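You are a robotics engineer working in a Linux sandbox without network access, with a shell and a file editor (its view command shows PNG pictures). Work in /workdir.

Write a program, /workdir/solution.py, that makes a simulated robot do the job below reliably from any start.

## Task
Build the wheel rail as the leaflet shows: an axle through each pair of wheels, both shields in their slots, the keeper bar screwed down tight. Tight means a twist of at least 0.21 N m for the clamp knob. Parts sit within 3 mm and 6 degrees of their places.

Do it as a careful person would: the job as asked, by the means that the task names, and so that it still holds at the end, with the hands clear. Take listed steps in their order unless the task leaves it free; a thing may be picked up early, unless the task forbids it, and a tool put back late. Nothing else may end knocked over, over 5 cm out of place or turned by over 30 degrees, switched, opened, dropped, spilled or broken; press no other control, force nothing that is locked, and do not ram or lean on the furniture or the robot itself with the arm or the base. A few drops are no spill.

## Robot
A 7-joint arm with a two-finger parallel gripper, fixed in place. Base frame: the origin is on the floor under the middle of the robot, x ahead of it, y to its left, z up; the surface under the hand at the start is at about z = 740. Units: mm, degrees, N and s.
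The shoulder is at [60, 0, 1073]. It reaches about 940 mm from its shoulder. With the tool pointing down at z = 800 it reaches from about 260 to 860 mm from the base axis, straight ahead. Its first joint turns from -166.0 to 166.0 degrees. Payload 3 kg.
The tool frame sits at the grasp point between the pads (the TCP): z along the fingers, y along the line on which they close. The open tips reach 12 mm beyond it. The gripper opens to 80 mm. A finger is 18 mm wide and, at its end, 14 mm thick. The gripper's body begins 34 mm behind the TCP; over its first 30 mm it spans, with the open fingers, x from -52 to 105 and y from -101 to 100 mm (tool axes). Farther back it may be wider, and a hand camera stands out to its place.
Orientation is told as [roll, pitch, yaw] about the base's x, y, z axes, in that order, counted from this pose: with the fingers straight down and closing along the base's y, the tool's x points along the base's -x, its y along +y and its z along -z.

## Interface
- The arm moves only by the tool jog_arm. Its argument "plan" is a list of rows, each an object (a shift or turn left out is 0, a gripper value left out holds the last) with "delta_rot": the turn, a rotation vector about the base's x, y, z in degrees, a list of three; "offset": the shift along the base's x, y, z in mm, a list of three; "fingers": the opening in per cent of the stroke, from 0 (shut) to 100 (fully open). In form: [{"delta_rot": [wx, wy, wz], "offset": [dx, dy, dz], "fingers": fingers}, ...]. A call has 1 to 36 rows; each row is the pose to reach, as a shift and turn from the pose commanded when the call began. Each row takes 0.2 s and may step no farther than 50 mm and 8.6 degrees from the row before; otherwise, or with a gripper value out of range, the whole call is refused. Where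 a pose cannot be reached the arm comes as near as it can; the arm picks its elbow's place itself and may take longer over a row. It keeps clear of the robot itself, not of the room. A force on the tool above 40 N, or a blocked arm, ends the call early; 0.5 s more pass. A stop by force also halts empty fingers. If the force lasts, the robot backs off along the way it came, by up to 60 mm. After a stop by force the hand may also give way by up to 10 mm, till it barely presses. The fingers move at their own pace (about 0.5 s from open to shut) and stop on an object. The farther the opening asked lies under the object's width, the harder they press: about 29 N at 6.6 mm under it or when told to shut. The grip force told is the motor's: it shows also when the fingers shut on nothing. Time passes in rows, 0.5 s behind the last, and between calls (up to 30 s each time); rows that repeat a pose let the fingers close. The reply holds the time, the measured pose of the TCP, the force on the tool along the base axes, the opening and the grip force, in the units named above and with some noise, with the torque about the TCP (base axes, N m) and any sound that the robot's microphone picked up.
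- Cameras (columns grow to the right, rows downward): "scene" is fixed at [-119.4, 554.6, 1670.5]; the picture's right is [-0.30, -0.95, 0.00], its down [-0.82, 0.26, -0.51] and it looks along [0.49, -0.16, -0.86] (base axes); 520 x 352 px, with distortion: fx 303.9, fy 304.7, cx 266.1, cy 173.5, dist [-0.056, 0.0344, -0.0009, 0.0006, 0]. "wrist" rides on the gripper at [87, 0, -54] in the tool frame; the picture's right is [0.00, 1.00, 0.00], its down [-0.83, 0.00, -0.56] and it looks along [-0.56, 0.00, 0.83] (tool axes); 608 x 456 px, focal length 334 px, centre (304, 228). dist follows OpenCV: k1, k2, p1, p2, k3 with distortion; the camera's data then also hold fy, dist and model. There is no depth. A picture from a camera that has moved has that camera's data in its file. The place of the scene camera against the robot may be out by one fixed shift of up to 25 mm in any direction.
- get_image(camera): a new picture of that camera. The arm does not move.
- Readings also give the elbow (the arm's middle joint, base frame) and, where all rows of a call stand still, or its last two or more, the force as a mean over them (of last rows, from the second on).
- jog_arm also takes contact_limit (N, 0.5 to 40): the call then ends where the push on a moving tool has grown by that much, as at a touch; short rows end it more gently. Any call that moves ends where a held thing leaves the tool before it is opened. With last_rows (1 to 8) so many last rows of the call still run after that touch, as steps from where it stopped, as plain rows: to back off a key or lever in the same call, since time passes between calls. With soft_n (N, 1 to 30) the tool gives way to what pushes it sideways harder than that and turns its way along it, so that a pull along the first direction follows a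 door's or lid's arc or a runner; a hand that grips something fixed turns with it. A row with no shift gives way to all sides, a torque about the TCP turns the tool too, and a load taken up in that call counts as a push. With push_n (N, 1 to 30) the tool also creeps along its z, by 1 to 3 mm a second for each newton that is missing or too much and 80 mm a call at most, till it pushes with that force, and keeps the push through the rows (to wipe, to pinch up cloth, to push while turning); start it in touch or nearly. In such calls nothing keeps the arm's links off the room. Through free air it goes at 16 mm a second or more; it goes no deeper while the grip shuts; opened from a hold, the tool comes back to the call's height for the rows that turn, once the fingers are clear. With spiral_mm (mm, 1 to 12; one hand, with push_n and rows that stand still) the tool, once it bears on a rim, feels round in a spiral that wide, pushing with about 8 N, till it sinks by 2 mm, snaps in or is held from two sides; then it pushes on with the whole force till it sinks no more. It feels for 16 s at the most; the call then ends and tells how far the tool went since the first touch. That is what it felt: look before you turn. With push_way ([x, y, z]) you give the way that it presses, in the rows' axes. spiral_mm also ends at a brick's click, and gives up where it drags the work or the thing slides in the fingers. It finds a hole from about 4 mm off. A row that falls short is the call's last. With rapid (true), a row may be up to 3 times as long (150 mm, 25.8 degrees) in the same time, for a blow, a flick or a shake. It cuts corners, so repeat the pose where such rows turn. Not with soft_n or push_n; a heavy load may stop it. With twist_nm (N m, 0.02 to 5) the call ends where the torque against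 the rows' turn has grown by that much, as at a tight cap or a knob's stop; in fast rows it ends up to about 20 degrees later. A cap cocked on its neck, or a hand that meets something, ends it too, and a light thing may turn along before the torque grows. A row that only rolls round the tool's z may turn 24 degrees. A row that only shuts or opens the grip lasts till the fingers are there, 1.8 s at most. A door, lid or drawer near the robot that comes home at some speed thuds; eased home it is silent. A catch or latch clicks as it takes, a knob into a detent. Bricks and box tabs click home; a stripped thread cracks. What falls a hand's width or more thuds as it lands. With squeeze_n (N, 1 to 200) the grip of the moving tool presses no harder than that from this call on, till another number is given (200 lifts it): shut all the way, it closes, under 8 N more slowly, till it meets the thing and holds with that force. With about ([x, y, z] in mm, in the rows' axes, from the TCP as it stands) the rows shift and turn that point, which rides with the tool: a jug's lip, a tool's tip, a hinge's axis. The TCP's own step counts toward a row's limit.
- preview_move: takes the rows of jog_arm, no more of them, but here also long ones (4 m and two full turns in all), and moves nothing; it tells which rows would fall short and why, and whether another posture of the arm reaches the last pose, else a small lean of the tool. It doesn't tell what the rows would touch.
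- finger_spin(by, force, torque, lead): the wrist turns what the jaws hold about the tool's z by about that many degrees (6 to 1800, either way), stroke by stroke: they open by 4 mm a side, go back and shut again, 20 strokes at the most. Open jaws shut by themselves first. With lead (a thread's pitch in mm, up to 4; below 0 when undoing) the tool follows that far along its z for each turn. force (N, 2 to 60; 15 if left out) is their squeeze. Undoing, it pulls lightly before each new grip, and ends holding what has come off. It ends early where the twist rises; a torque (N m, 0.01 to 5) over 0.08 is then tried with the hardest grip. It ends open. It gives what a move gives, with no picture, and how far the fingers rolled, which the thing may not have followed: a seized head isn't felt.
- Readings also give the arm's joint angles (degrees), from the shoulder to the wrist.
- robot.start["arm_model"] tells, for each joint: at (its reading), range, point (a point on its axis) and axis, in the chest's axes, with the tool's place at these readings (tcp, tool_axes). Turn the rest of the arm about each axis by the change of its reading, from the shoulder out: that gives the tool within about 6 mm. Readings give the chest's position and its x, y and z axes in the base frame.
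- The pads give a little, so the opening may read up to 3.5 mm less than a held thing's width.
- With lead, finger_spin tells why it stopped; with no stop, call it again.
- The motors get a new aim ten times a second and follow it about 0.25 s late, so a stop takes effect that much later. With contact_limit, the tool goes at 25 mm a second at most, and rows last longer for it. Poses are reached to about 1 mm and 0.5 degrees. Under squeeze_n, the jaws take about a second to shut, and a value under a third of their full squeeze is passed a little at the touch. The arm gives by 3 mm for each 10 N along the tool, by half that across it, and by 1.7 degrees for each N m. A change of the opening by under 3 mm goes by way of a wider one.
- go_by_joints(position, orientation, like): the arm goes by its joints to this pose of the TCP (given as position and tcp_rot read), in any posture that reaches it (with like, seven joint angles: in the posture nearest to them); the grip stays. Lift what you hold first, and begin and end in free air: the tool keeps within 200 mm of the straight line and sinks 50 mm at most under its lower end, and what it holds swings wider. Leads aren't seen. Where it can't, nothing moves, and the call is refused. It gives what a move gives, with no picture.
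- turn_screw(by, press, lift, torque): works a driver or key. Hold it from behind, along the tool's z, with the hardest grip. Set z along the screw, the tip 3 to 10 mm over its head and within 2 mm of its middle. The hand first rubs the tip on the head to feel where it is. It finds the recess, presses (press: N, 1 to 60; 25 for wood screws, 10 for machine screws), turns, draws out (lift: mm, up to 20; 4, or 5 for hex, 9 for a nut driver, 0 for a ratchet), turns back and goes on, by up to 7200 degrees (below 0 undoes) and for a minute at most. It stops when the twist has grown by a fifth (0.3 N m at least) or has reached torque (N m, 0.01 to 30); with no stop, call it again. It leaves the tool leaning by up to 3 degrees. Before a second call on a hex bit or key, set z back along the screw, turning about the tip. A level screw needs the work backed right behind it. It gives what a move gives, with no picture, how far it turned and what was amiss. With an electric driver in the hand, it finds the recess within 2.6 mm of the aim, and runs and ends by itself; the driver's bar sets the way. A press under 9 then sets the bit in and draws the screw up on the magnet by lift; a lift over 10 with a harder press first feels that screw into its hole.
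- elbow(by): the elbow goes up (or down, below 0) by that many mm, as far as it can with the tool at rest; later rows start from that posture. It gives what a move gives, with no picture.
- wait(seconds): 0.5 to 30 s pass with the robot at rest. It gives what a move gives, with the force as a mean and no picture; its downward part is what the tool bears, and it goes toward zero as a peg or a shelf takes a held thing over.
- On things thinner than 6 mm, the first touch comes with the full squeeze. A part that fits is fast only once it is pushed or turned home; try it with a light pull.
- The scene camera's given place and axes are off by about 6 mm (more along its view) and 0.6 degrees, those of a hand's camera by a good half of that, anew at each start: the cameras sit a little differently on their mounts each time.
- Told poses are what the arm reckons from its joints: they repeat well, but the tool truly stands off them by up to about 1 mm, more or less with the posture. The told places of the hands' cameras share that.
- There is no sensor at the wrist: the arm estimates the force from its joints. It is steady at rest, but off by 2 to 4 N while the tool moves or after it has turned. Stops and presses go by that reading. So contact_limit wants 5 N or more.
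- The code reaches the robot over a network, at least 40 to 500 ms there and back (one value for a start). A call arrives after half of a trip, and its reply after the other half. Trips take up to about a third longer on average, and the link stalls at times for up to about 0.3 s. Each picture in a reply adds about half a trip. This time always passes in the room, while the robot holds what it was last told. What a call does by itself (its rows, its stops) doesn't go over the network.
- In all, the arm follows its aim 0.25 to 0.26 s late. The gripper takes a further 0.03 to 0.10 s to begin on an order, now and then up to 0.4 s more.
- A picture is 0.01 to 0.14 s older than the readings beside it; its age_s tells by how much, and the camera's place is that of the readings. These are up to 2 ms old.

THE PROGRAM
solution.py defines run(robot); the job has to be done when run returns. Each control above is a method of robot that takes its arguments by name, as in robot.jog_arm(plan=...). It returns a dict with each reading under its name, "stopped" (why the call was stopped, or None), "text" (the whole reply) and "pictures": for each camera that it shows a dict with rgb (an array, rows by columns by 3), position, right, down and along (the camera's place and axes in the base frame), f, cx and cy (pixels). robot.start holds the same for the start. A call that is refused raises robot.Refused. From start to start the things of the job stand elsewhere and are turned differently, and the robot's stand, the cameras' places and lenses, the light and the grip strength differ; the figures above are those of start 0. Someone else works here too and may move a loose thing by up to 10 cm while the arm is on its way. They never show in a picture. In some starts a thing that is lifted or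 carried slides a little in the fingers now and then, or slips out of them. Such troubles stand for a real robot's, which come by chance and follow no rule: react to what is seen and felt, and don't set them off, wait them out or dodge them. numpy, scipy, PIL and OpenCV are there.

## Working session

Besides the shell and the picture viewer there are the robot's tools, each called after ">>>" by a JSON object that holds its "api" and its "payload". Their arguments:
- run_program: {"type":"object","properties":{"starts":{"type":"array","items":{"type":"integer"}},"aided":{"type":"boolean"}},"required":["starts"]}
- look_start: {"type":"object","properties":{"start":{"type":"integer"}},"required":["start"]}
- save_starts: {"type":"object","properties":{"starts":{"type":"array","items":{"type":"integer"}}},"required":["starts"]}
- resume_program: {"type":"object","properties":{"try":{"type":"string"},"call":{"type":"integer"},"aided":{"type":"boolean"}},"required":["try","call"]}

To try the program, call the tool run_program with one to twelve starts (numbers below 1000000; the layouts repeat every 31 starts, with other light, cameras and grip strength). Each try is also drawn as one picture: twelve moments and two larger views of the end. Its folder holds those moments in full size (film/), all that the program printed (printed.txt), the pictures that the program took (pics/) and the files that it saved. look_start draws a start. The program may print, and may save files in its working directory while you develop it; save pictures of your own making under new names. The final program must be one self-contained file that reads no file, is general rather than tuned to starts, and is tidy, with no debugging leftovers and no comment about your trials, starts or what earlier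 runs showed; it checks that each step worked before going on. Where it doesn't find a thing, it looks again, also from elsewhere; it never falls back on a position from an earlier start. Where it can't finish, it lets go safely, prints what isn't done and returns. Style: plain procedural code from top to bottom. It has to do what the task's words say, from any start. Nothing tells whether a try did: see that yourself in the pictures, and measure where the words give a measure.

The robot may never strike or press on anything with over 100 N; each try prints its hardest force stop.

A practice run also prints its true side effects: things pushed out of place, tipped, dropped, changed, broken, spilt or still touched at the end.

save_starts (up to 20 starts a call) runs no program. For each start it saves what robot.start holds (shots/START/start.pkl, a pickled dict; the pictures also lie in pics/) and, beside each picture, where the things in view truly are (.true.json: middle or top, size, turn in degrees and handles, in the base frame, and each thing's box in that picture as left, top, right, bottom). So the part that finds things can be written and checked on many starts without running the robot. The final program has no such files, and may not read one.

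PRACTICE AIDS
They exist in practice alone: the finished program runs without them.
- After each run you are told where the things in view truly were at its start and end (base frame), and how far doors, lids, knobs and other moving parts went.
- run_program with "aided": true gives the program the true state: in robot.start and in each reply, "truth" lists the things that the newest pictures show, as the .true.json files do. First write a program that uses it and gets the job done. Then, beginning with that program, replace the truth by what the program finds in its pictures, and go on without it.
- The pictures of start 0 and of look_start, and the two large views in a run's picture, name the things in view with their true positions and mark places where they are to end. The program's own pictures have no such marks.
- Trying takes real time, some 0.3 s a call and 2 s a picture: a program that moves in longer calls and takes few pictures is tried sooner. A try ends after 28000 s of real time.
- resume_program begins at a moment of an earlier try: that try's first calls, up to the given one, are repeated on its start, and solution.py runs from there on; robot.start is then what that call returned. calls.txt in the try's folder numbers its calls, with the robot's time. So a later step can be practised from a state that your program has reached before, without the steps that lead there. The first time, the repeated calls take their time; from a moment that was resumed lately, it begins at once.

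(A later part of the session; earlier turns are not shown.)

View /workdir/view/a.png

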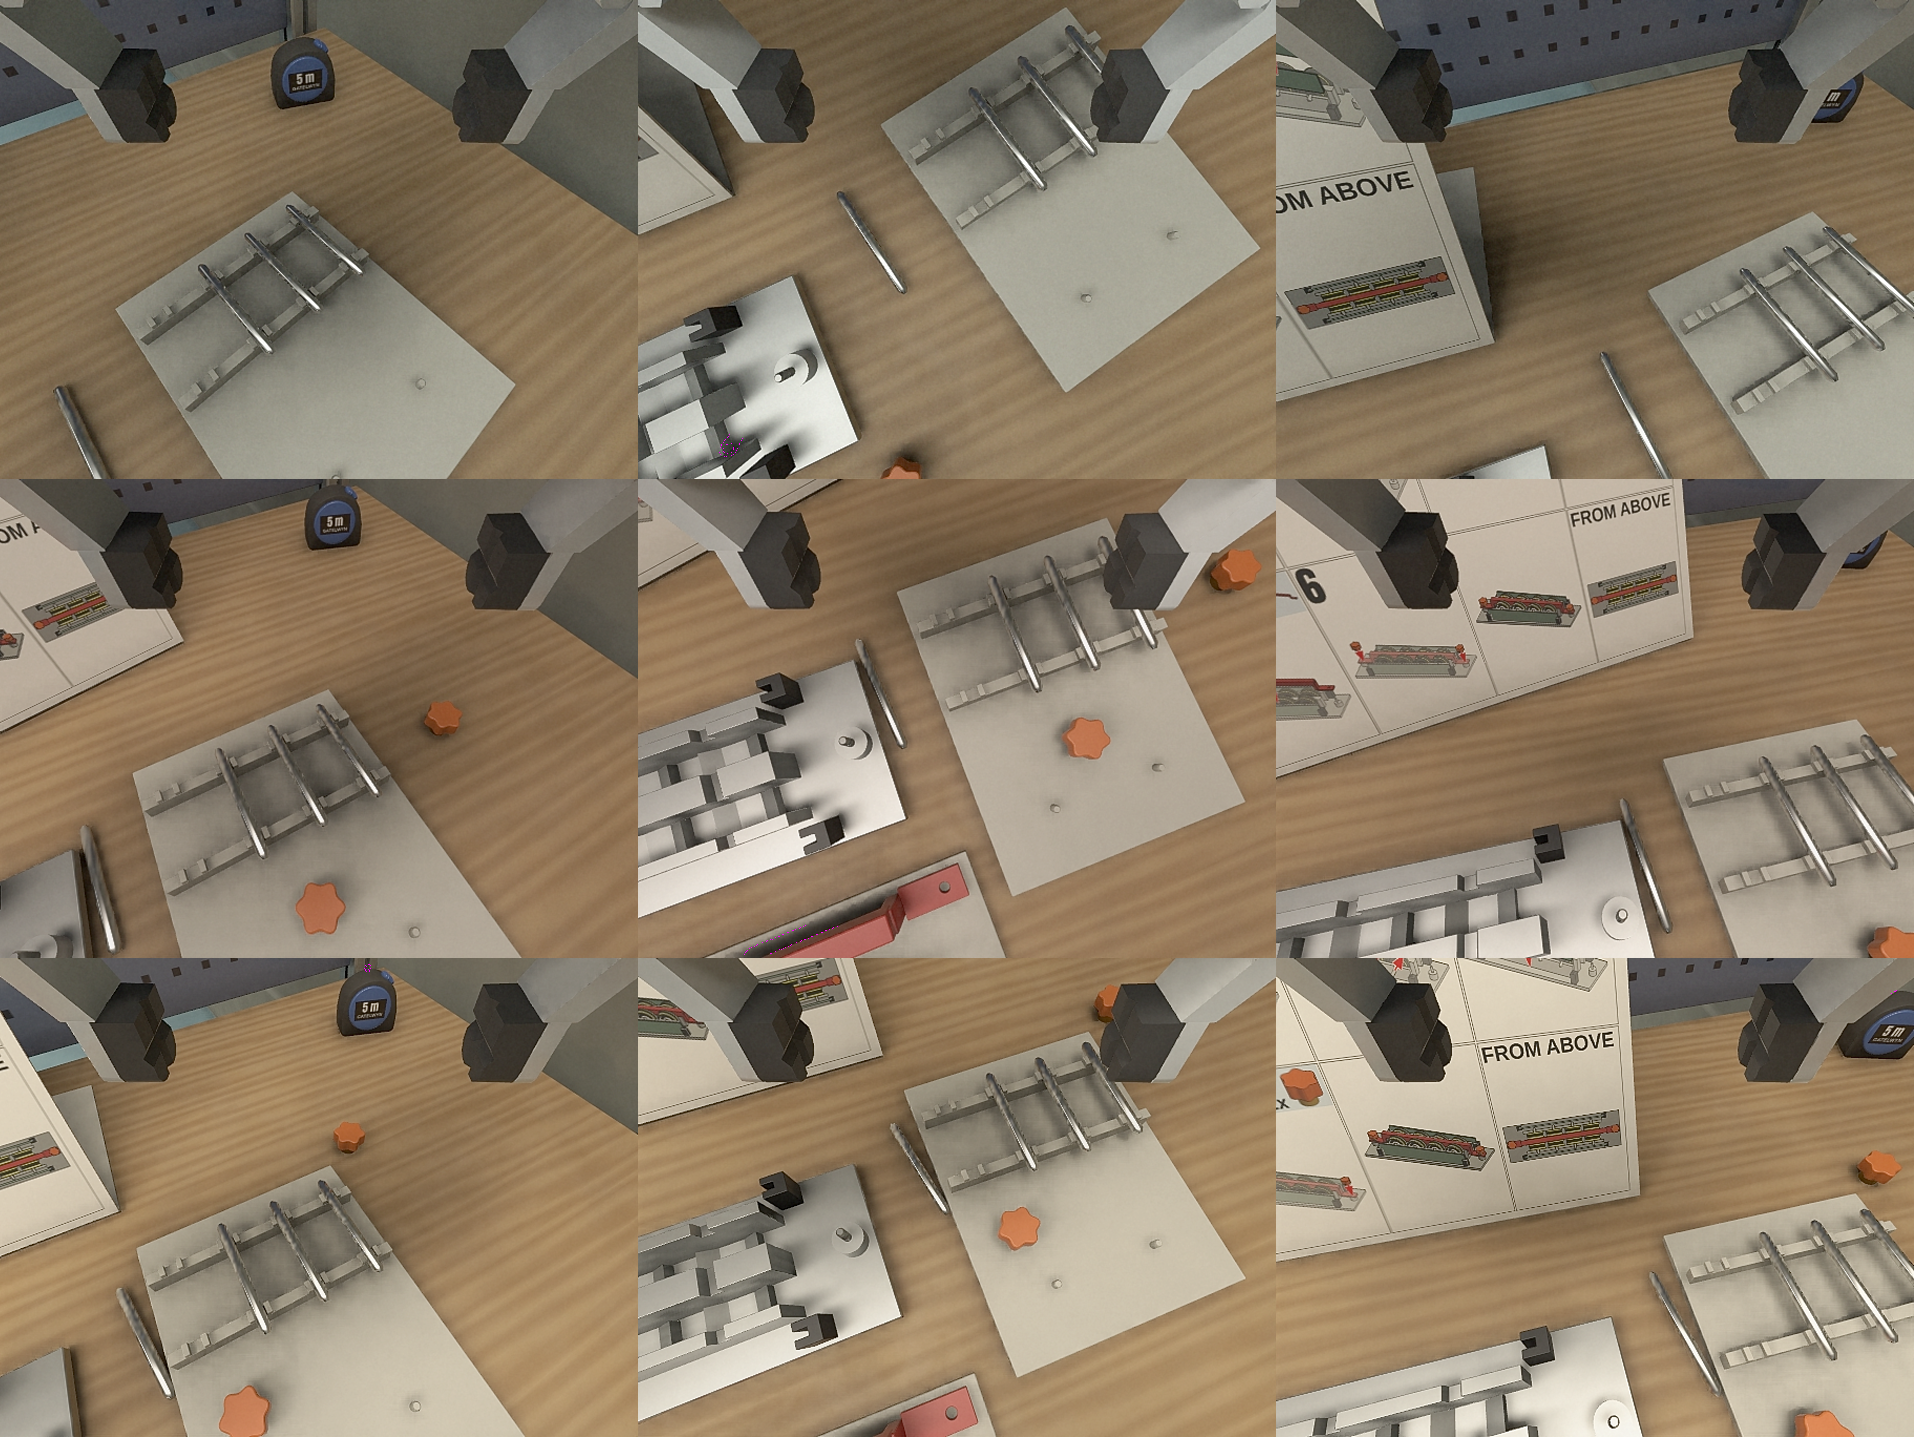

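```bash
cd /workdir; wc -l src/*; cat src/a_shapes.py src/b_vision.py
```

```text
  231 src/a_shapes.py
  347 src/b_vision.py
  230 src/c_motion.py
  191 src/d_find.py
  431 src/e_work.py
   29 src/z_dev.py
 1459 total
"""Builds the wheel rail: wheels, axles, shields, keeper bar and clamp knobs, in that order.

Every thing is a set of convex solids. They serve to measure it by its edges in the wrist
camera's pictures, to tell what hides what, and to keep the hand clear of it.
Units are mm, degrees and N; poses are 4 x 4 matrices.
"""
from itertools import product

import cv2
import numpy as np
from numpy.linalg import inv, norm
from scipy.ndimage import map_coordinates, maximum_filter1d
from scipy.spatial import ConvexHull
from scipy.spatial.transform import Rotation

BENCH_Z = 740.0
SIDES = (-1, 1)
ONE_COLOURED = ('axle', 'shield', 'keeper', 'knob')
UP = np.array([0.0, 0.0, 1.0])


# ---------------------------------------------------------------- poses

def pose(x=0.0, y=0.0, z=0.0, yaw=0.0, pitch=0.0, roll=0.0):
    m = np.eye(4)
    m[:3, :3] = Rotation.from_euler('xyz', [roll, pitch, yaw], degrees=True).as_matrix()
    m[:3, 3] = x, y, z
    return m


def turn(vector):
    return Rotation.from_rotvec(vector, degrees=True).as_matrix()


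def turn_between(a, b):
    """The rotation vector that takes pose a to pose b."""
    return Rotation.from_matrix(b[:3, :3] @ a[:3, :3].T).as_rotvec(degrees=True)


def moved(m, shift, rotation=(0, 0, 0)):
    """The pose shifted, and turned about its own origin."""
    out = m.copy()
    out[:3, :3] = turn(rotation) @ m[:3, :3]
    out[:3, 3] += shift
    return out


def apply(m, points):
    return np.asarray(points, float) @ m[:3, :3].T + m[:3, 3]


def heading(vector):
    return np.degrees(np.arctan2(vector[1], vector[0]))


def tilt(m):
    """The angle between the pose's z and the vertical."""
    return np.degrees(np.arccos(np.clip(m[2, 2], -1, 1)))


def wrap(angle, period=360):
    return (angle + period / 2) % period - period / 2


# ---------------------------------------------------------------- shapes

def grid(xs, ys, zs):
    """All combinations of the coordinates; two of each give a box."""
    return np.array(list(product(*map(np.atleast_1d, (xs, ys, zs)))), float)


def both(value):
    return -value, value


def lathe(axis, profile, centre=(0, 0, 0), count=24):
    """Rings about a coordinate axis, one for each (place on the axis, radius)."""
    a = np.arange(count) * 2 * np.pi / count
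    rings = np.vstack([np.c_[np.full(count, h), r * np.cos(a), r * np.sin(a)] for h, r in profile])
    return np.roll(rings, axis, axis=1) + centre


def border(xs, ys, z, step=45):
    """Points along the sides of a level rectangle."""
    along = [np.linspace(a, b, int((b - a) / step) + 2) for a, b in (xs, ys)]
    return np.vstack([grid(along[0], ys, z), grid(xs, along[1][1:-1], z)])


def depth_outside(shape, points):
    """How far each point lies outside the shape (below 0: inside)."""
    sides = points @ shape['planes'][:, :3].T + shape['planes'][:, 3]
    return np.maximum.reduceat(sides, shape['firsts'], axis=1).min(axis=1)


def make_shape(solids, marks=(), step=1.5):
    """Face planes and edge points of convex solids; marks are (colour, points) to know it by."""
    planes, edges = [], []
    for corners in solids:
        hull = ConvexHull(corners)
        planes.append(np.unique(hull.equations.round(5), axis=0))
        for face, k in product(range(len(hull.simplices)), range(3)):
            other = hull.neighbors[face, k]
            left, right = hull.equations[[face, other], :3]
            if other > face and left @ right < 0.9999:
                a, b = corners[hull.simplices[face, [k - 1, k - 2]]]
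                length = norm(b - a)
                count = max(1, int(length / step))
                points = a + np.outer((np.arange(count) + 0.5) / count, b - a)
                edges.append(np.c_[points, np.tile(np.r_[(b - a) / length, left, right], (count, 1))])
    corners = np.vstack(solids)
    shape = {'planes': np.vstack(planes), 'firsts': np.cumsum([0] + [len(p) for p in planes[:-1]]),
             'low': corners.min(axis=0), 'high': corners.max(axis=0), 'marks': marks}
    edges = np.vstack(edges).reshape(-1, 4, 3)
    point, _, left, right = edges.transpose(1, 0, 2)
    in_the_open = np.minimum(depth_outside(shape, point + 0.1 * left), depth_outside(shape, point + 0.1 * right))
    on_a_flat = depth_outside(shape, point + 0.3 * (left + right)) > 0
    shape['edges'] = edges[(in_the_open > 0) | ~on_a_flat & (depth_outside(shape, point) > -0.05)]
    return shape


def board_marks(xs, ys, z):
    inner, outer = np.array([8, -8]), np.array([-10, 10])
    return [('grey', border(xs + inner, ys + inner, z)), ('wood', border(xs + outer, ys + outer, z))]


STATIONS = (-96, -32, 32, 96)
STUD_X = 178


def frame_shape():
    solids = [grid(both(195), both(61.5), (0, 12))]
    ends = [(-134, -134)] + [(x + s * 4.2, x + s * 5.3) for x in STATIONS for s in SIDES] + [(134, 134)]
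    for ys in (both(8.9), (30.7, 38.4), (-38.4, -30.7)):
        solids.append(grid(both(134), ys, (12, 40.4)))
        for (low_a, top_a), (low_b, top_b) in zip(ends[::2], ends[1::2]):
            solids.append(np.vstack([grid((low_a, low_b), ys, 40.4), grid((top_a, top_b), ys, 49)]))
    post = (((134, 143.2), (42.8, 47.9)), ((134, 143.2), (53.25, 58.4)), ((143.2, 150.8), (42.8, 58.4)))
    solids += [grid(xs, ys, (12, 40.4)) * mirror for xs, ys in post for mirror in grid(SIDES, SIDES, 1)]
    for x in both(STUD_X):
        solids += [lathe(2, ((12, 11), (28.7, 11)), (x, 0, 0)), lathe(2, ((28.7, 2.9), (44.5, 2.9)), (x, 0, 0))]
    posts = grid((-147, -142, -137, 137, 142, 147), (-55, -46, 46, 55), 36)
    return make_shape(solids, board_marks(both(195), both(61.5), 12.1) + [('black', posts)])


def wheel_shape():
    rim = np.array([(4.9, 26.8), (6.2, 27.8), (7.5, 27.9), (8.8, 27.5), (9.7, 26.8), (10, 25.2)])
    solids = [lathe(1, rim * [s, 1], count=48) for s in SIDES] + [lathe(1, ((-4.9, 26.75), (4.9, 26.75)), count=48)]
    return make_shape(solids, [('yellow', lathe(1, ((-7.5, 28), (7.5, 28))))])


WHEEL_SLOTS = grid(both(44), (-93, -31, 31, 93), 39.3)


def wheel_tray_shape():
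    solids = [grid(both(85), both(120), (0, 8))]
    for slot, s in product(WHEEL_SLOTS * [1, 1, 0], SIDES):
        solids.append(grid(both(15), (10.7 * s, 14.7 * s), (8, 20)) + slot)
        solids.append(np.vstack([grid((3 * s, 21 * s), both(10), 8), grid(21 * s, both(10), 18.5)]) + slot)
    return make_shape(solids, board_marks(both(85), both(120), 8.1))


AXLE_SLOTS = grid((-66, -22, 22, 66), 0, 26.3)


def axle_shape():
    return make_shape([lathe(0, ((-46, 2.2), (-42, 4), (42, 4), (46, 2.2)))],
                      [('busy', grid(np.linspace(-42, 42, 8), 0, 0))], step=0.8)


def axle_board_shape():
    solids = [grid(both(90), (-170, 70), (0, 8.3))] + [grid(both(85), (26 * s, 34 * s), (8.3, 22.4)) for s in SIDES]
    for x, mirror in product(AXLE_SLOTS[:, 0], grid(SIDES, SIDES, 1)):
        solids.append(grid((4.5, 8.3), (26, 34), (22.4, 27)) * mirror + [x, 0, 0])
    return make_shape(solids, board_marks(both(90), (-170, 70), 8.4) + [
        ('plain', grid((-65, 0, 65), (-145, -80), 8.4))])


SHIELD_SLOTS = grid(0, both(21), 28.3)


def shield_shape():
    return make_shape([grid(both(141.7), both(1.9), both(23))],
                      [('green', grid(np.linspace(-136, 136, 18), 0, (-10, 6, 22)))])


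def shield_tray_shape():
    solids = [grid(both(200), (-35, 81), (0, 5.2))]
    for y, mirror in product(SHIELD_SLOTS[:, 1], grid(SIDES, SIDES, 1)):
        solids.append(grid((90, 109.5), (2.6, 9.6), (5.2, 21.2)) * mirror + [0, y, 0])
    return make_shape(solids, board_marks(both(200), (-35, 81), 5.3))


def keeper_shape():
    solids = [grid(both(144), both(7.7), (21.8, 37.7))]
    for s in SIDES:
        solids += [grid((136 * s, 146.5 * s), both(7.7), (0, 30)), grid((146.5 * s, 192 * s), both(10.9), (0, 4.5)),
                   lathe(2, ((3, 3.7), (4.65, 3.7)), (STUD_X * s, 0, 0))]
    inside = np.vstack([grid(np.linspace(-140, 140, 15), both(3), 35), grid((-187, -163, 163, 187), both(6), 2.5)])
    return make_shape(solids, [('red', inside)])


def knob_shape():
    outline = ((14.6, 0.4), (13.9, 1.9), (11.2, 4.6))
    lobe = np.vstack([grid(x, both(y), (10.4, 23.1)) for x, y in outline])
    solids = [apply(pose(yaw=yaw), lobe) for yaw in range(0, 360, 60)]
    solids += [lathe(2, ((10.4, 12.1), (23.1, 12.1))), lathe(2, ((0, 7.8), (10.4, 7.8)))]
    return make_shape(solids, [('orange', lathe(2, ((12, 4), (20, 9.5)), count=6))], step=0.8)


def leaflet_shape():
    """The leaflet on its stand, from the middle of its lower edge."""
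    along = np.linspace(-208, 208, 12)
    return make_shape([np.vstack([grid(both(216), 0, (0, 4)), grid(both(216), 180, (0, 272))])], [
        ('grey', grid(along, 8, 16)), ('grey', grid(along, 56, 88)),
        ('wood', grid(along, -8, 0)), ('wood', grid(both(226), (0, 10, 20), 0))], step=4)


SHAPES = {
    'frame': frame_shape(), 'wheel': wheel_shape(), 'wheel tray': wheel_tray_shape(), 'axle': axle_shape(),
    'axle board': axle_board_shape(), 'shield': shield_shape(), 'shield tray': shield_tray_shape(),
    'keeper': keeper_shape(), 'knob': knob_shape(), 'leaflet': leaflet_shape(),
    'finger': make_shape([grid(both(9), (0, 14), (-8, 11.7)),
                          np.vstack([grid(both(9), (0, 14.5), -8), grid(both(10.5), (0, 26), (-26, -34))])], step=3),
    'open pads': make_shape([grid(both(8.8), ys, (-6.2, 8.75)) * [1, s, 1]
                             for ys in ((40.1, 49.3), (49.32, 54.2)) for s in SIDES]),
    'hand': make_shape([np.vstack([grid(both(18), both(98), -36), grid(both(26), both(102), -50),
                                   grid(both(33), both(102), -100)]),
                        np.vstack([grid((0, 88), both(30), -48), grid((0, 125), both(30), (-80, -100))]),
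                        grid((-52, 0), both(40), (-100, -45)), lathe(2, ((-290, 60), (-100, 60)), count=8)], step=8),
}


# ---------------------------------------------------------------- what is known

STATE = {}
THINGS = []
TOOL = {'id': -1, 'kind': 'tool', 'pose': np.eye(4), 'on': None, 'lost': False}


def add_thing(kind, place, on=None):
    """Notes a thing; with `on`, its pose counts from that thing and rides with it."""
    THINGS.append({'id': len(THINGS), 'kind': kind, 'pose': place, 'on': on, 'lost': on is None,
                   'fallen': False, 'placed': False, 'least share': 0.3, 'setbacks': 0})
    return THINGS[-1]


def where(thing):
    return where(thing['on']) @ thing['pose'] if thing['on'] else thing['pose']


def set_place(thing, place, on):
    thing['on'], thing['pose'] = on, inv(where(on)) @ place if on else place


def things(*kinds):
    return [thing for thing in THINGS if thing['kind'] in kinds]


def the(kind):
    return things(kind)[0]


def known(thing):
    return not thing['lost'] and (thing['on'] is None or known(thing['on']))


def bodies(among=THINGS, without=()):
    return [(SHAPES[t['kind']], where(t)) for t in among if t not in without and known(t)]


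def finger_bodies(tool, opening):
    return [(SHAPES['finger'], tool @ pose(yaw=yaw) @ pose(y=opening / 2)) for yaw in (0, 180)]


# ---------------------------------------------------------------- pictures

WOOD_CHROMA = np.array([0.18, -0.22])
EDGE_MIN = 3.5


def make_view(picture, tool, opening):
    rgb = picture['rgb'].astype(np.float32)
    return {'rgb': rgb, 'tones': 16 * np.sqrt(cv2.GaussianBlur(rgb, (0, 0), 0.6) + 10), 'tool': tool,
            'fingers': finger_bodies(tool, opening), 'f': picture['f'],
            'centre': np.array([picture['cx'], picture['cy']]) - 0.5}


def camera(view):
    return view['tool'] @ STATE['mount']


def project(view, points):
    """Pixels of the points, and which of them lie in the picture."""
    local = apply(inv(camera(view)), points)
    pixels = view['centre'] + view['f'] * local[:, :2] / np.maximum(local[:, 2:], 1)
    size = view['rgb'].shape[1::-1]
    return pixels, (local[:, 2] > 10) & (pixels > 3).all(axis=1) & (pixels < np.subtract(size, 4)).all(axis=1)


def hidden(points, eye, obstacles, grown=-0.1):
    """Which points have an obstacle, grown by so much, between them and the eye."""
    out = np.zeros(len(points), bool)
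    for shape, place in obstacles:
        to_local = inv(place)
        start, end = apply(to_local, points), apply(to_local, eye)
        ray = end - start + 1e-9
        a, b = (shape['low'] - grown - start) / ray, (shape['high'] + grown - start) / ray
        near = ~out & (np.minimum(a, b).max(axis=1).clip(0) < np.maximum(a, b).min(axis=1))
        if near.any():
            normals, offsets = shape['planes'][:, :3], shape['planes'][:, 3] - grown
            at_start, at_end = start[near] @ normals.T + offsets, normals @ end + offsets
            crossing = at_start / (at_start - at_end + 1e-9)
            enter = np.where(at_start > 0, np.where(at_end > 0, 2, crossing), 0)
            leave = np.where((at_start <= 0) & (at_end > 0), crossing, 1)
            out[near] = (np.maximum.reduceat(enter, shape['firsts'], axis=1)
                         < np.minimum.reduceat(leave, shape['firsts'], axis=1)).any(axis=1)
    return out


def in_sight(view, points, obstacles):
    seen = project(view, points)[1]
    eye = camera(view)[:3, 3]
    seen[seen] = ~hidden(points[seen], eye, view['fingers'], 0.6)
    seen[seen] = ~hidden(points[seen], eye, obstacles)
    return seen


def chroma(view):
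    """Log red and log blue against green, and log green."""
    logs = np.log(cv2.GaussianBlur(view['rgb'], (0, 0), 0.7) + 8)
    return np.dstack([logs[..., 0] - logs[..., 1], logs[..., 2] - logs[..., 1], logs[..., 1]])


def balance_colours(views):
    """Takes the bench's wood, the commonest warm colour, as the reference for all colours."""
    pixels = np.vstack([chroma(view)[::4, ::4].reshape(-1, 3) for view in views])
    wood = np.median(pixels[pixels[:, 0] - pixels[:, 1] > 0.3], axis=0)
    for _ in range(3):
        wood = np.median(pixels[norm(pixels[:, :2] - wood[:2], axis=1) < 0.12], axis=0)
    STATE['cast'] = wood - np.r_[WOOD_CHROMA, 0]


def colours(view):
    if 'colours' not in view:
        red, blue, light = (chroma(view) - STATE['cast']).transpose(2, 0, 1)
        grey = np.hypot(red + 0.01, blue - 0.025) < 0.1
        contrast = cv2.morphologyEx(light, cv2.MORPH_GRADIENT, np.ones((7, 7)))
        view['colours'] = {
            'wood': np.hypot(red - WOOD_CHROMA[0], blue - WOOD_CHROMA[1]) < 0.11,
            'grey': grey & (light > -0.8), 'black': (light < -0.7) & (np.hypot(red, blue) < 0.2),
            'plain': grey & (contrast < 0.12), 'busy': grey & (contrast > 0.25),
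            'yellow': (blue < -0.25) & (red < -0.25 * blue), 'green': (red < -0.065) & (blue < -0.3 * red),
            'orange': (red > 0.36) & (blue < -0.4 * red), 'red': (red > 0.3) & (blue > -0.3 * red)}
    return view['colours']


def coloured(view, colour, points):
    column, row = project(view, points)[0].round().astype(int).T
    return colours(view)[colour][row, column]


def colour_share(thing, views):
    """The share of a thing's marks in sight that show its colour."""
    hits, obstacles = [], bodies(without=[thing] if thing['kind'] in ONE_COLOURED else [])
    for view, (colour, marks) in product(views, SHAPES[thing['kind']]['marks']):
        points = apply(where(thing), marks)
        hits += list(coloured(view, colour, points[in_sight(view, points, obstacles)]))
    return np.mean(hits) if len(hits) > 2 else 0.0


# ---------------------------------------------------------------- finding things roughly

CELL = 4
CELL_XS, CELL_YS = np.arange(-400, 1100, CELL), np.arange(-1000, 1050, CELL)


def uncovered(view, covers):
    """1 in the pixels that neither the fingers nor the covers take up, else 0."""
    free = np.ones(view['rgb'].shape[:2], np.float32)
    for shape, place in view['fingers'] + covers:
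        points = apply(place, shape['edges'][:, 0])
        pixels, inside = project(view, points[apply(inv(camera(view)), points)[:, 2] > 10])
        if inside.any():
            outline = cv2.convexHull(pixels.astype(np.int32))
            cv2.fillConvexPoly(free, outline, 0)
            cv2.polylines(free, [outline], True, 0, 7)
    return free


def plan_map(views, frees, colour, z):
    """Seen from above: how far the views agree that the colour lies at that height."""
    total, count = 0.03, 0.1
    cells = np.array([[0, CELL, CELL_XS[0]], [CELL, 0, CELL_YS[0]], [0, 0, z], [0, 0, 1]])
    for view, free in zip(views, frees):
        lens = np.array([[view['f'], 0, view['centre'][0]], [0, view['f'], view['centre'][1]], [0, 0, 1]])
        layers = cv2.warpPerspective(np.dstack([colours(view)[colour] * free, free]),
                                     lens @ inv(camera(view))[:3] @ cells, (len(CELL_YS), len(CELL_XS)),
                                     flags=cv2.INTER_LINEAR | cv2.WARP_INVERSE_MAP)
        total, count = total + layers[..., 0], count + layers[..., 1]
    return total / count


def likely_places(marks, views, covers, z, yaws, count=3):
    """The level poses at height z at which the views best show the marks, with their scores."""
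    margin = 300 // CELL
    rows, columns = len(CELL_XS), len(CELL_YS)
    frees = [uncovered(view, covers) for view in views]
    maps = {(colour, h): np.pad((plan_map(views, frees, colour, z + h) * 100).astype(np.int16), margin)
            for colour, points in marks for h in set(points[:, 2])}
    best, best_yaw = np.zeros((rows, columns), np.int16), np.zeros((rows, columns))
    for yaw in yaws:
        score = np.zeros_like(best)
        for colour, points in marks:
            cells = (apply(pose(yaw=yaw), points)[:, :2] / CELL).round().astype(int) + margin
            for (i, j), h in zip(cells, points[:, 2]):
                score += maps[colour, h][i:i + rows, j:j + columns]
        best_yaw[score > best] = yaw
        best = np.maximum(best, score)
    places = []
    for _ in range(count):
        i, j = np.unravel_index(best.argmax(), best.shape)
        score = best[i, j] / 100 / sum(len(points) for _, points in marks)
        places.append((score, pose(CELL_XS[i], CELL_YS[j], z, best_yaw[i, j])))
        cv2.circle(best, (int(j), int(i)), 24 // CELL, 0, -1)
    return places


def unexplained(view, kind):
    """1 in the pixels where no known thing could be taken for a part of that kind, else 0."""
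    free = uncovered(view, bodies(things(kind, 'leaflet')))
    if kind == 'axle':
        for thing in filter(known, THINGS):
            for column, row in visible_edges(thing, view)[1].round().astype(int).tolist():
                cv2.circle(free, (column, row), 4, 0, -1)
    return free


def likely_poses(kind, views, count=6):
    """The poses, however turned, at which the views best show a part's colour, with their scores.
    They are bred from random tries."""
    chance = np.random.default_rng(0)
    colour, edges = SHAPES[kind]['marks'][0][0], chance.permutation(SHAPES[kind]['edges'])[:90]
    marks = edges[:, 0] - 0.6 * (edges[:, 2] + edges[:, 3])
    frees = [unexplained(view, kind) for view in views]
    corner = np.array([CELL_XS[0], CELL_YS[0], STATE['bench'] - 2])
    volume = np.dstack([plan_map(views, frees, colour, corner[2] + z) for z in range(0, 120, CELL)])
    cells = np.argwhere(volume > 0.5)
    if not len(cells):
        return []
    weights = volume[tuple(cells.T)].astype(float) ** 10
    angles = np.c_[chance.uniform(-180, 180, 20000), chance.normal(0, 6, 20000), chance.uniform(-180, 180, 20000)]
    tries = np.c_[corner + CELL * chance.choice(cells, 20000, p=weights / weights.sum()), angles]
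    tries[:, :3] -= Rotation.from_euler('xyz', angles, degrees=True).apply(chance.choice(marks, 20000))

    def score(numbers):
        turns = Rotation.from_euler('xyz', numbers[:, 3:], degrees=True).as_matrix()
        points = (turns @ marks.T + (numbers[:, :3] - corner)[..., None]) / CELL
        return map_coordinates(volume, points.transpose(1, 0, 2), order=1).mean(axis=1)

    tries = tries[np.argsort(-score(tries))[:400]]
    sizes = norm([marks[:, [1, 2]], marks[:, [0, 2]], marks[:, [0, 1]]], axis=2).max(axis=1)
    for step in np.geomspace(8, 0.7, 16):
        brood = tries + chance.normal(0, step, (16, *tries.shape)) * np.r_[0.6, 0.6, 0.6, np.degrees(1 / sizes)]
        brood[0] = tries
        scores = score(brood.reshape(-1, 6)).reshape(16, -1)
        tries = brood[scores.argmax(axis=0), np.arange(len(tries))]
    poses, scores = [], scores.max(axis=0)
    for k in np.argsort(-scores):
        place = pose(*tries[k, :3], *tries[k, :2:-1])
        apart = [depth_outside(SHAPES[kind], apply(inv(other) @ place, marks)).max() for _, other in poses]
        if len(poses) < count and min(apart, default=np.inf) > 5:
            poses.append((scores[k], place))
    return poses


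# ---------------------------------------------------------------- measuring things by their edges

def visible_edges(thing, view):
    """Points on the edges and outlines that the view shows, with their pixels and normals."""
    place, edges = where(thing), SHAPES[thing['kind']]['edges']
    to_eye = apply(inv(place), camera(view)[:3, 3]) - edges[:, 0]
    left, right = ((edges[:, side] * to_eye).sum(axis=1) > 0 for side in (2, 3))
    sharp = (edges[:, 2] * edges[:, 3]).sum(axis=1) < 0.7
    edges = edges[(left != right) | sharp & left]
    points = apply(place, edges[:, 0])
    pixels = project(view, points)[0]
    along = project(view, apply(place, edges[:, 0] + 0.1 * edges[:, 1]))[0] - pixels
    along /= norm(along, axis=1, keepdims=True) + 1e-12
    spacing = np.where(abs(along) > 0.7, 4, 2)
    keep = np.unique(np.c_[pixels // spacing, spacing], axis=0, return_index=True)[1]
    keep = keep[in_sight(view, points[keep], bodies())]
    return points[keep], pixels[keep], along[keep, ::-1] * [1, -1]


def edge_profiles(view, pixels, normals, reach):
    """The strength of edges across each pixel, in half pixels from -reach to reach."""
    steps = np.arange(-2 * reach - 1, 2 * reach + 2) / 2
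    tones = 0
    for aside in (-1.5, 0, 1.5):
        at = (pixels + normals[:, ::-1] * [aside, -aside])[:, None] + normals[:, None] * steps[:, None]
        tones = tones + cv2.remap(view['tones'], at.astype(np.float32), None, cv2.INTER_CUBIC,
                                  borderMode=cv2.BORDER_REPLICATE) / 3
    return norm(tones[:, 2:] - tones[:, :-2], axis=2)


def nearest_edges(profiles):
    """For each profile: the offset in pixels of its clearest edge, and whether there is one."""
    before, here, after = profiles[:, :-2], profiles[:, 1:-1], profiles[:, 2:]
    offsets = (np.arange(here.shape[1]) - here.shape[1] // 2) / 2
    peaks = (here >= before) & (here > after) & (here > EDGE_MIN)
    best = np.arange(len(here)), (peaks * np.sqrt(here) / (1 + (offsets / offsets[-1]) ** 2)).argmax(axis=1)
    curve = np.minimum(before[best] - 2 * here[best] + after[best], -1e-6)
    return offsets[best[1]] + 0.25 * (before[best] - after[best]) / curve * peaks[best], peaks[best]


def edge_evidence(thing, views, axes, reach):
    """Edge profiles, and how each edge shifts with the thing (6 columns) and with the camera (6 more)."""
    profiles, slopes = [np.zeros((0, 4 * reach + 1))], [np.zeros((0, 12))]
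    for view in views:
        points, pixels, normals = visible_edges(thing, view)
        if len(points):
            eye = camera(view)
            local = apply(inv(eye), points)
            pull = np.c_[normals, -(normals * local[:, :2]).sum(axis=1) / local[:, 2]] * view['f'] / local[:, 2:]
            world = pull @ eye[:3, :3].T
            lever = np.radians(np.cross(points - where(thing)[:3, 3], world))
            in_tool = -world @ view['tool'][:3, :3]
            tool_lever = np.radians(np.cross(apply(inv(view['tool']), points), in_tool))
            slopes.append(np.c_[world @ axes, lever @ axes, in_tool, tool_lever])
            profiles.append(edge_profiles(view, pixels, normals, reach))
    return np.vstack(profiles), np.vstack(slopes)


def best_guess(profiles, slopes, spread):
    """Tries many small changes of pose and returns the one that lays most edges on edges."""
    chance = np.random.default_rng(0)
    some = chance.permutation(len(slopes))[:400]
    strength, slopes = profiles[some] / (profiles[some] + 2 * EDGE_MIN), slopes[some]
    middle, best = strength.shape[1] // 2, np.zeros(len(spread))
    for scale in (1, 0.4, 0.15):
        width = 1 + 2 * int(0.25 * scale * np.median(norm(slopes * spread, axis=1)))
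        blurred = cv2.blur(maximum_filter1d(strength, width, axis=1), (width, 1))
        tries = (best + chance.uniform(-scale, scale, (1500, len(spread))) * spread).clip(-spread, spread)
        tries[0] = best
        columns = (2 * tries @ slopes.T + middle).round().astype(int).clip(0, 2 * middle)
        scores = blurred[np.arange(len(slopes)), columns].mean(axis=1)
        best = tries[(scores - 0.004 * ((tries / spread) ** 2).sum(axis=1)).argmax()]
    return best


def fit(thing, views, spread, axes=np.eye(3), mount_spread=(1e-4,) * 6):
    """Moves the thing, by about the spread at most (3 shifts, 3 turns), till its edges lie on those
    in the views, and with a mount spread the camera too. Returns the share of its edges found."""
    spread, total = np.r_[spread, mount_spread], np.zeros(12)
    share = 0.0
    for reach in (30, 4, 3, 2, 2):
        profiles, slopes = edge_evidence(thing, views, axes, reach)
        if len(slopes) < 12:
            return 0.0
        if reach > 4:
            change = best_guess(profiles, slopes, spread)
        else:
            offsets, found = nearest_edges(profiles)
            change, prior = np.zeros(12), (3 / spread) ** 2
            for _ in range(5):
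                weighted = slopes.T * found / (1 + ((offsets - slopes @ change) * 4 / reach) ** 2)
                change = np.linalg.solve(weighted @ slopes + np.diag(prior), weighted @ offsets - prior * total)
            share = np.mean(found & (abs(offsets - slopes @ change) < 0.8))
        total += change
        set_place(thing, moved(where(thing), axes @ change[:3], axes @ change[3:6]), thing['on'])
        STATE['mount'] = moved(np.eye(4), change[6:9], change[9:]) @ STATE['mount']
    return share


def level(shift, yaw, height=0.01, tilt=0.001):
    """The spread for a thing that stands on something level."""
    return shift, shift, height, tilt, tilt, yaw
```

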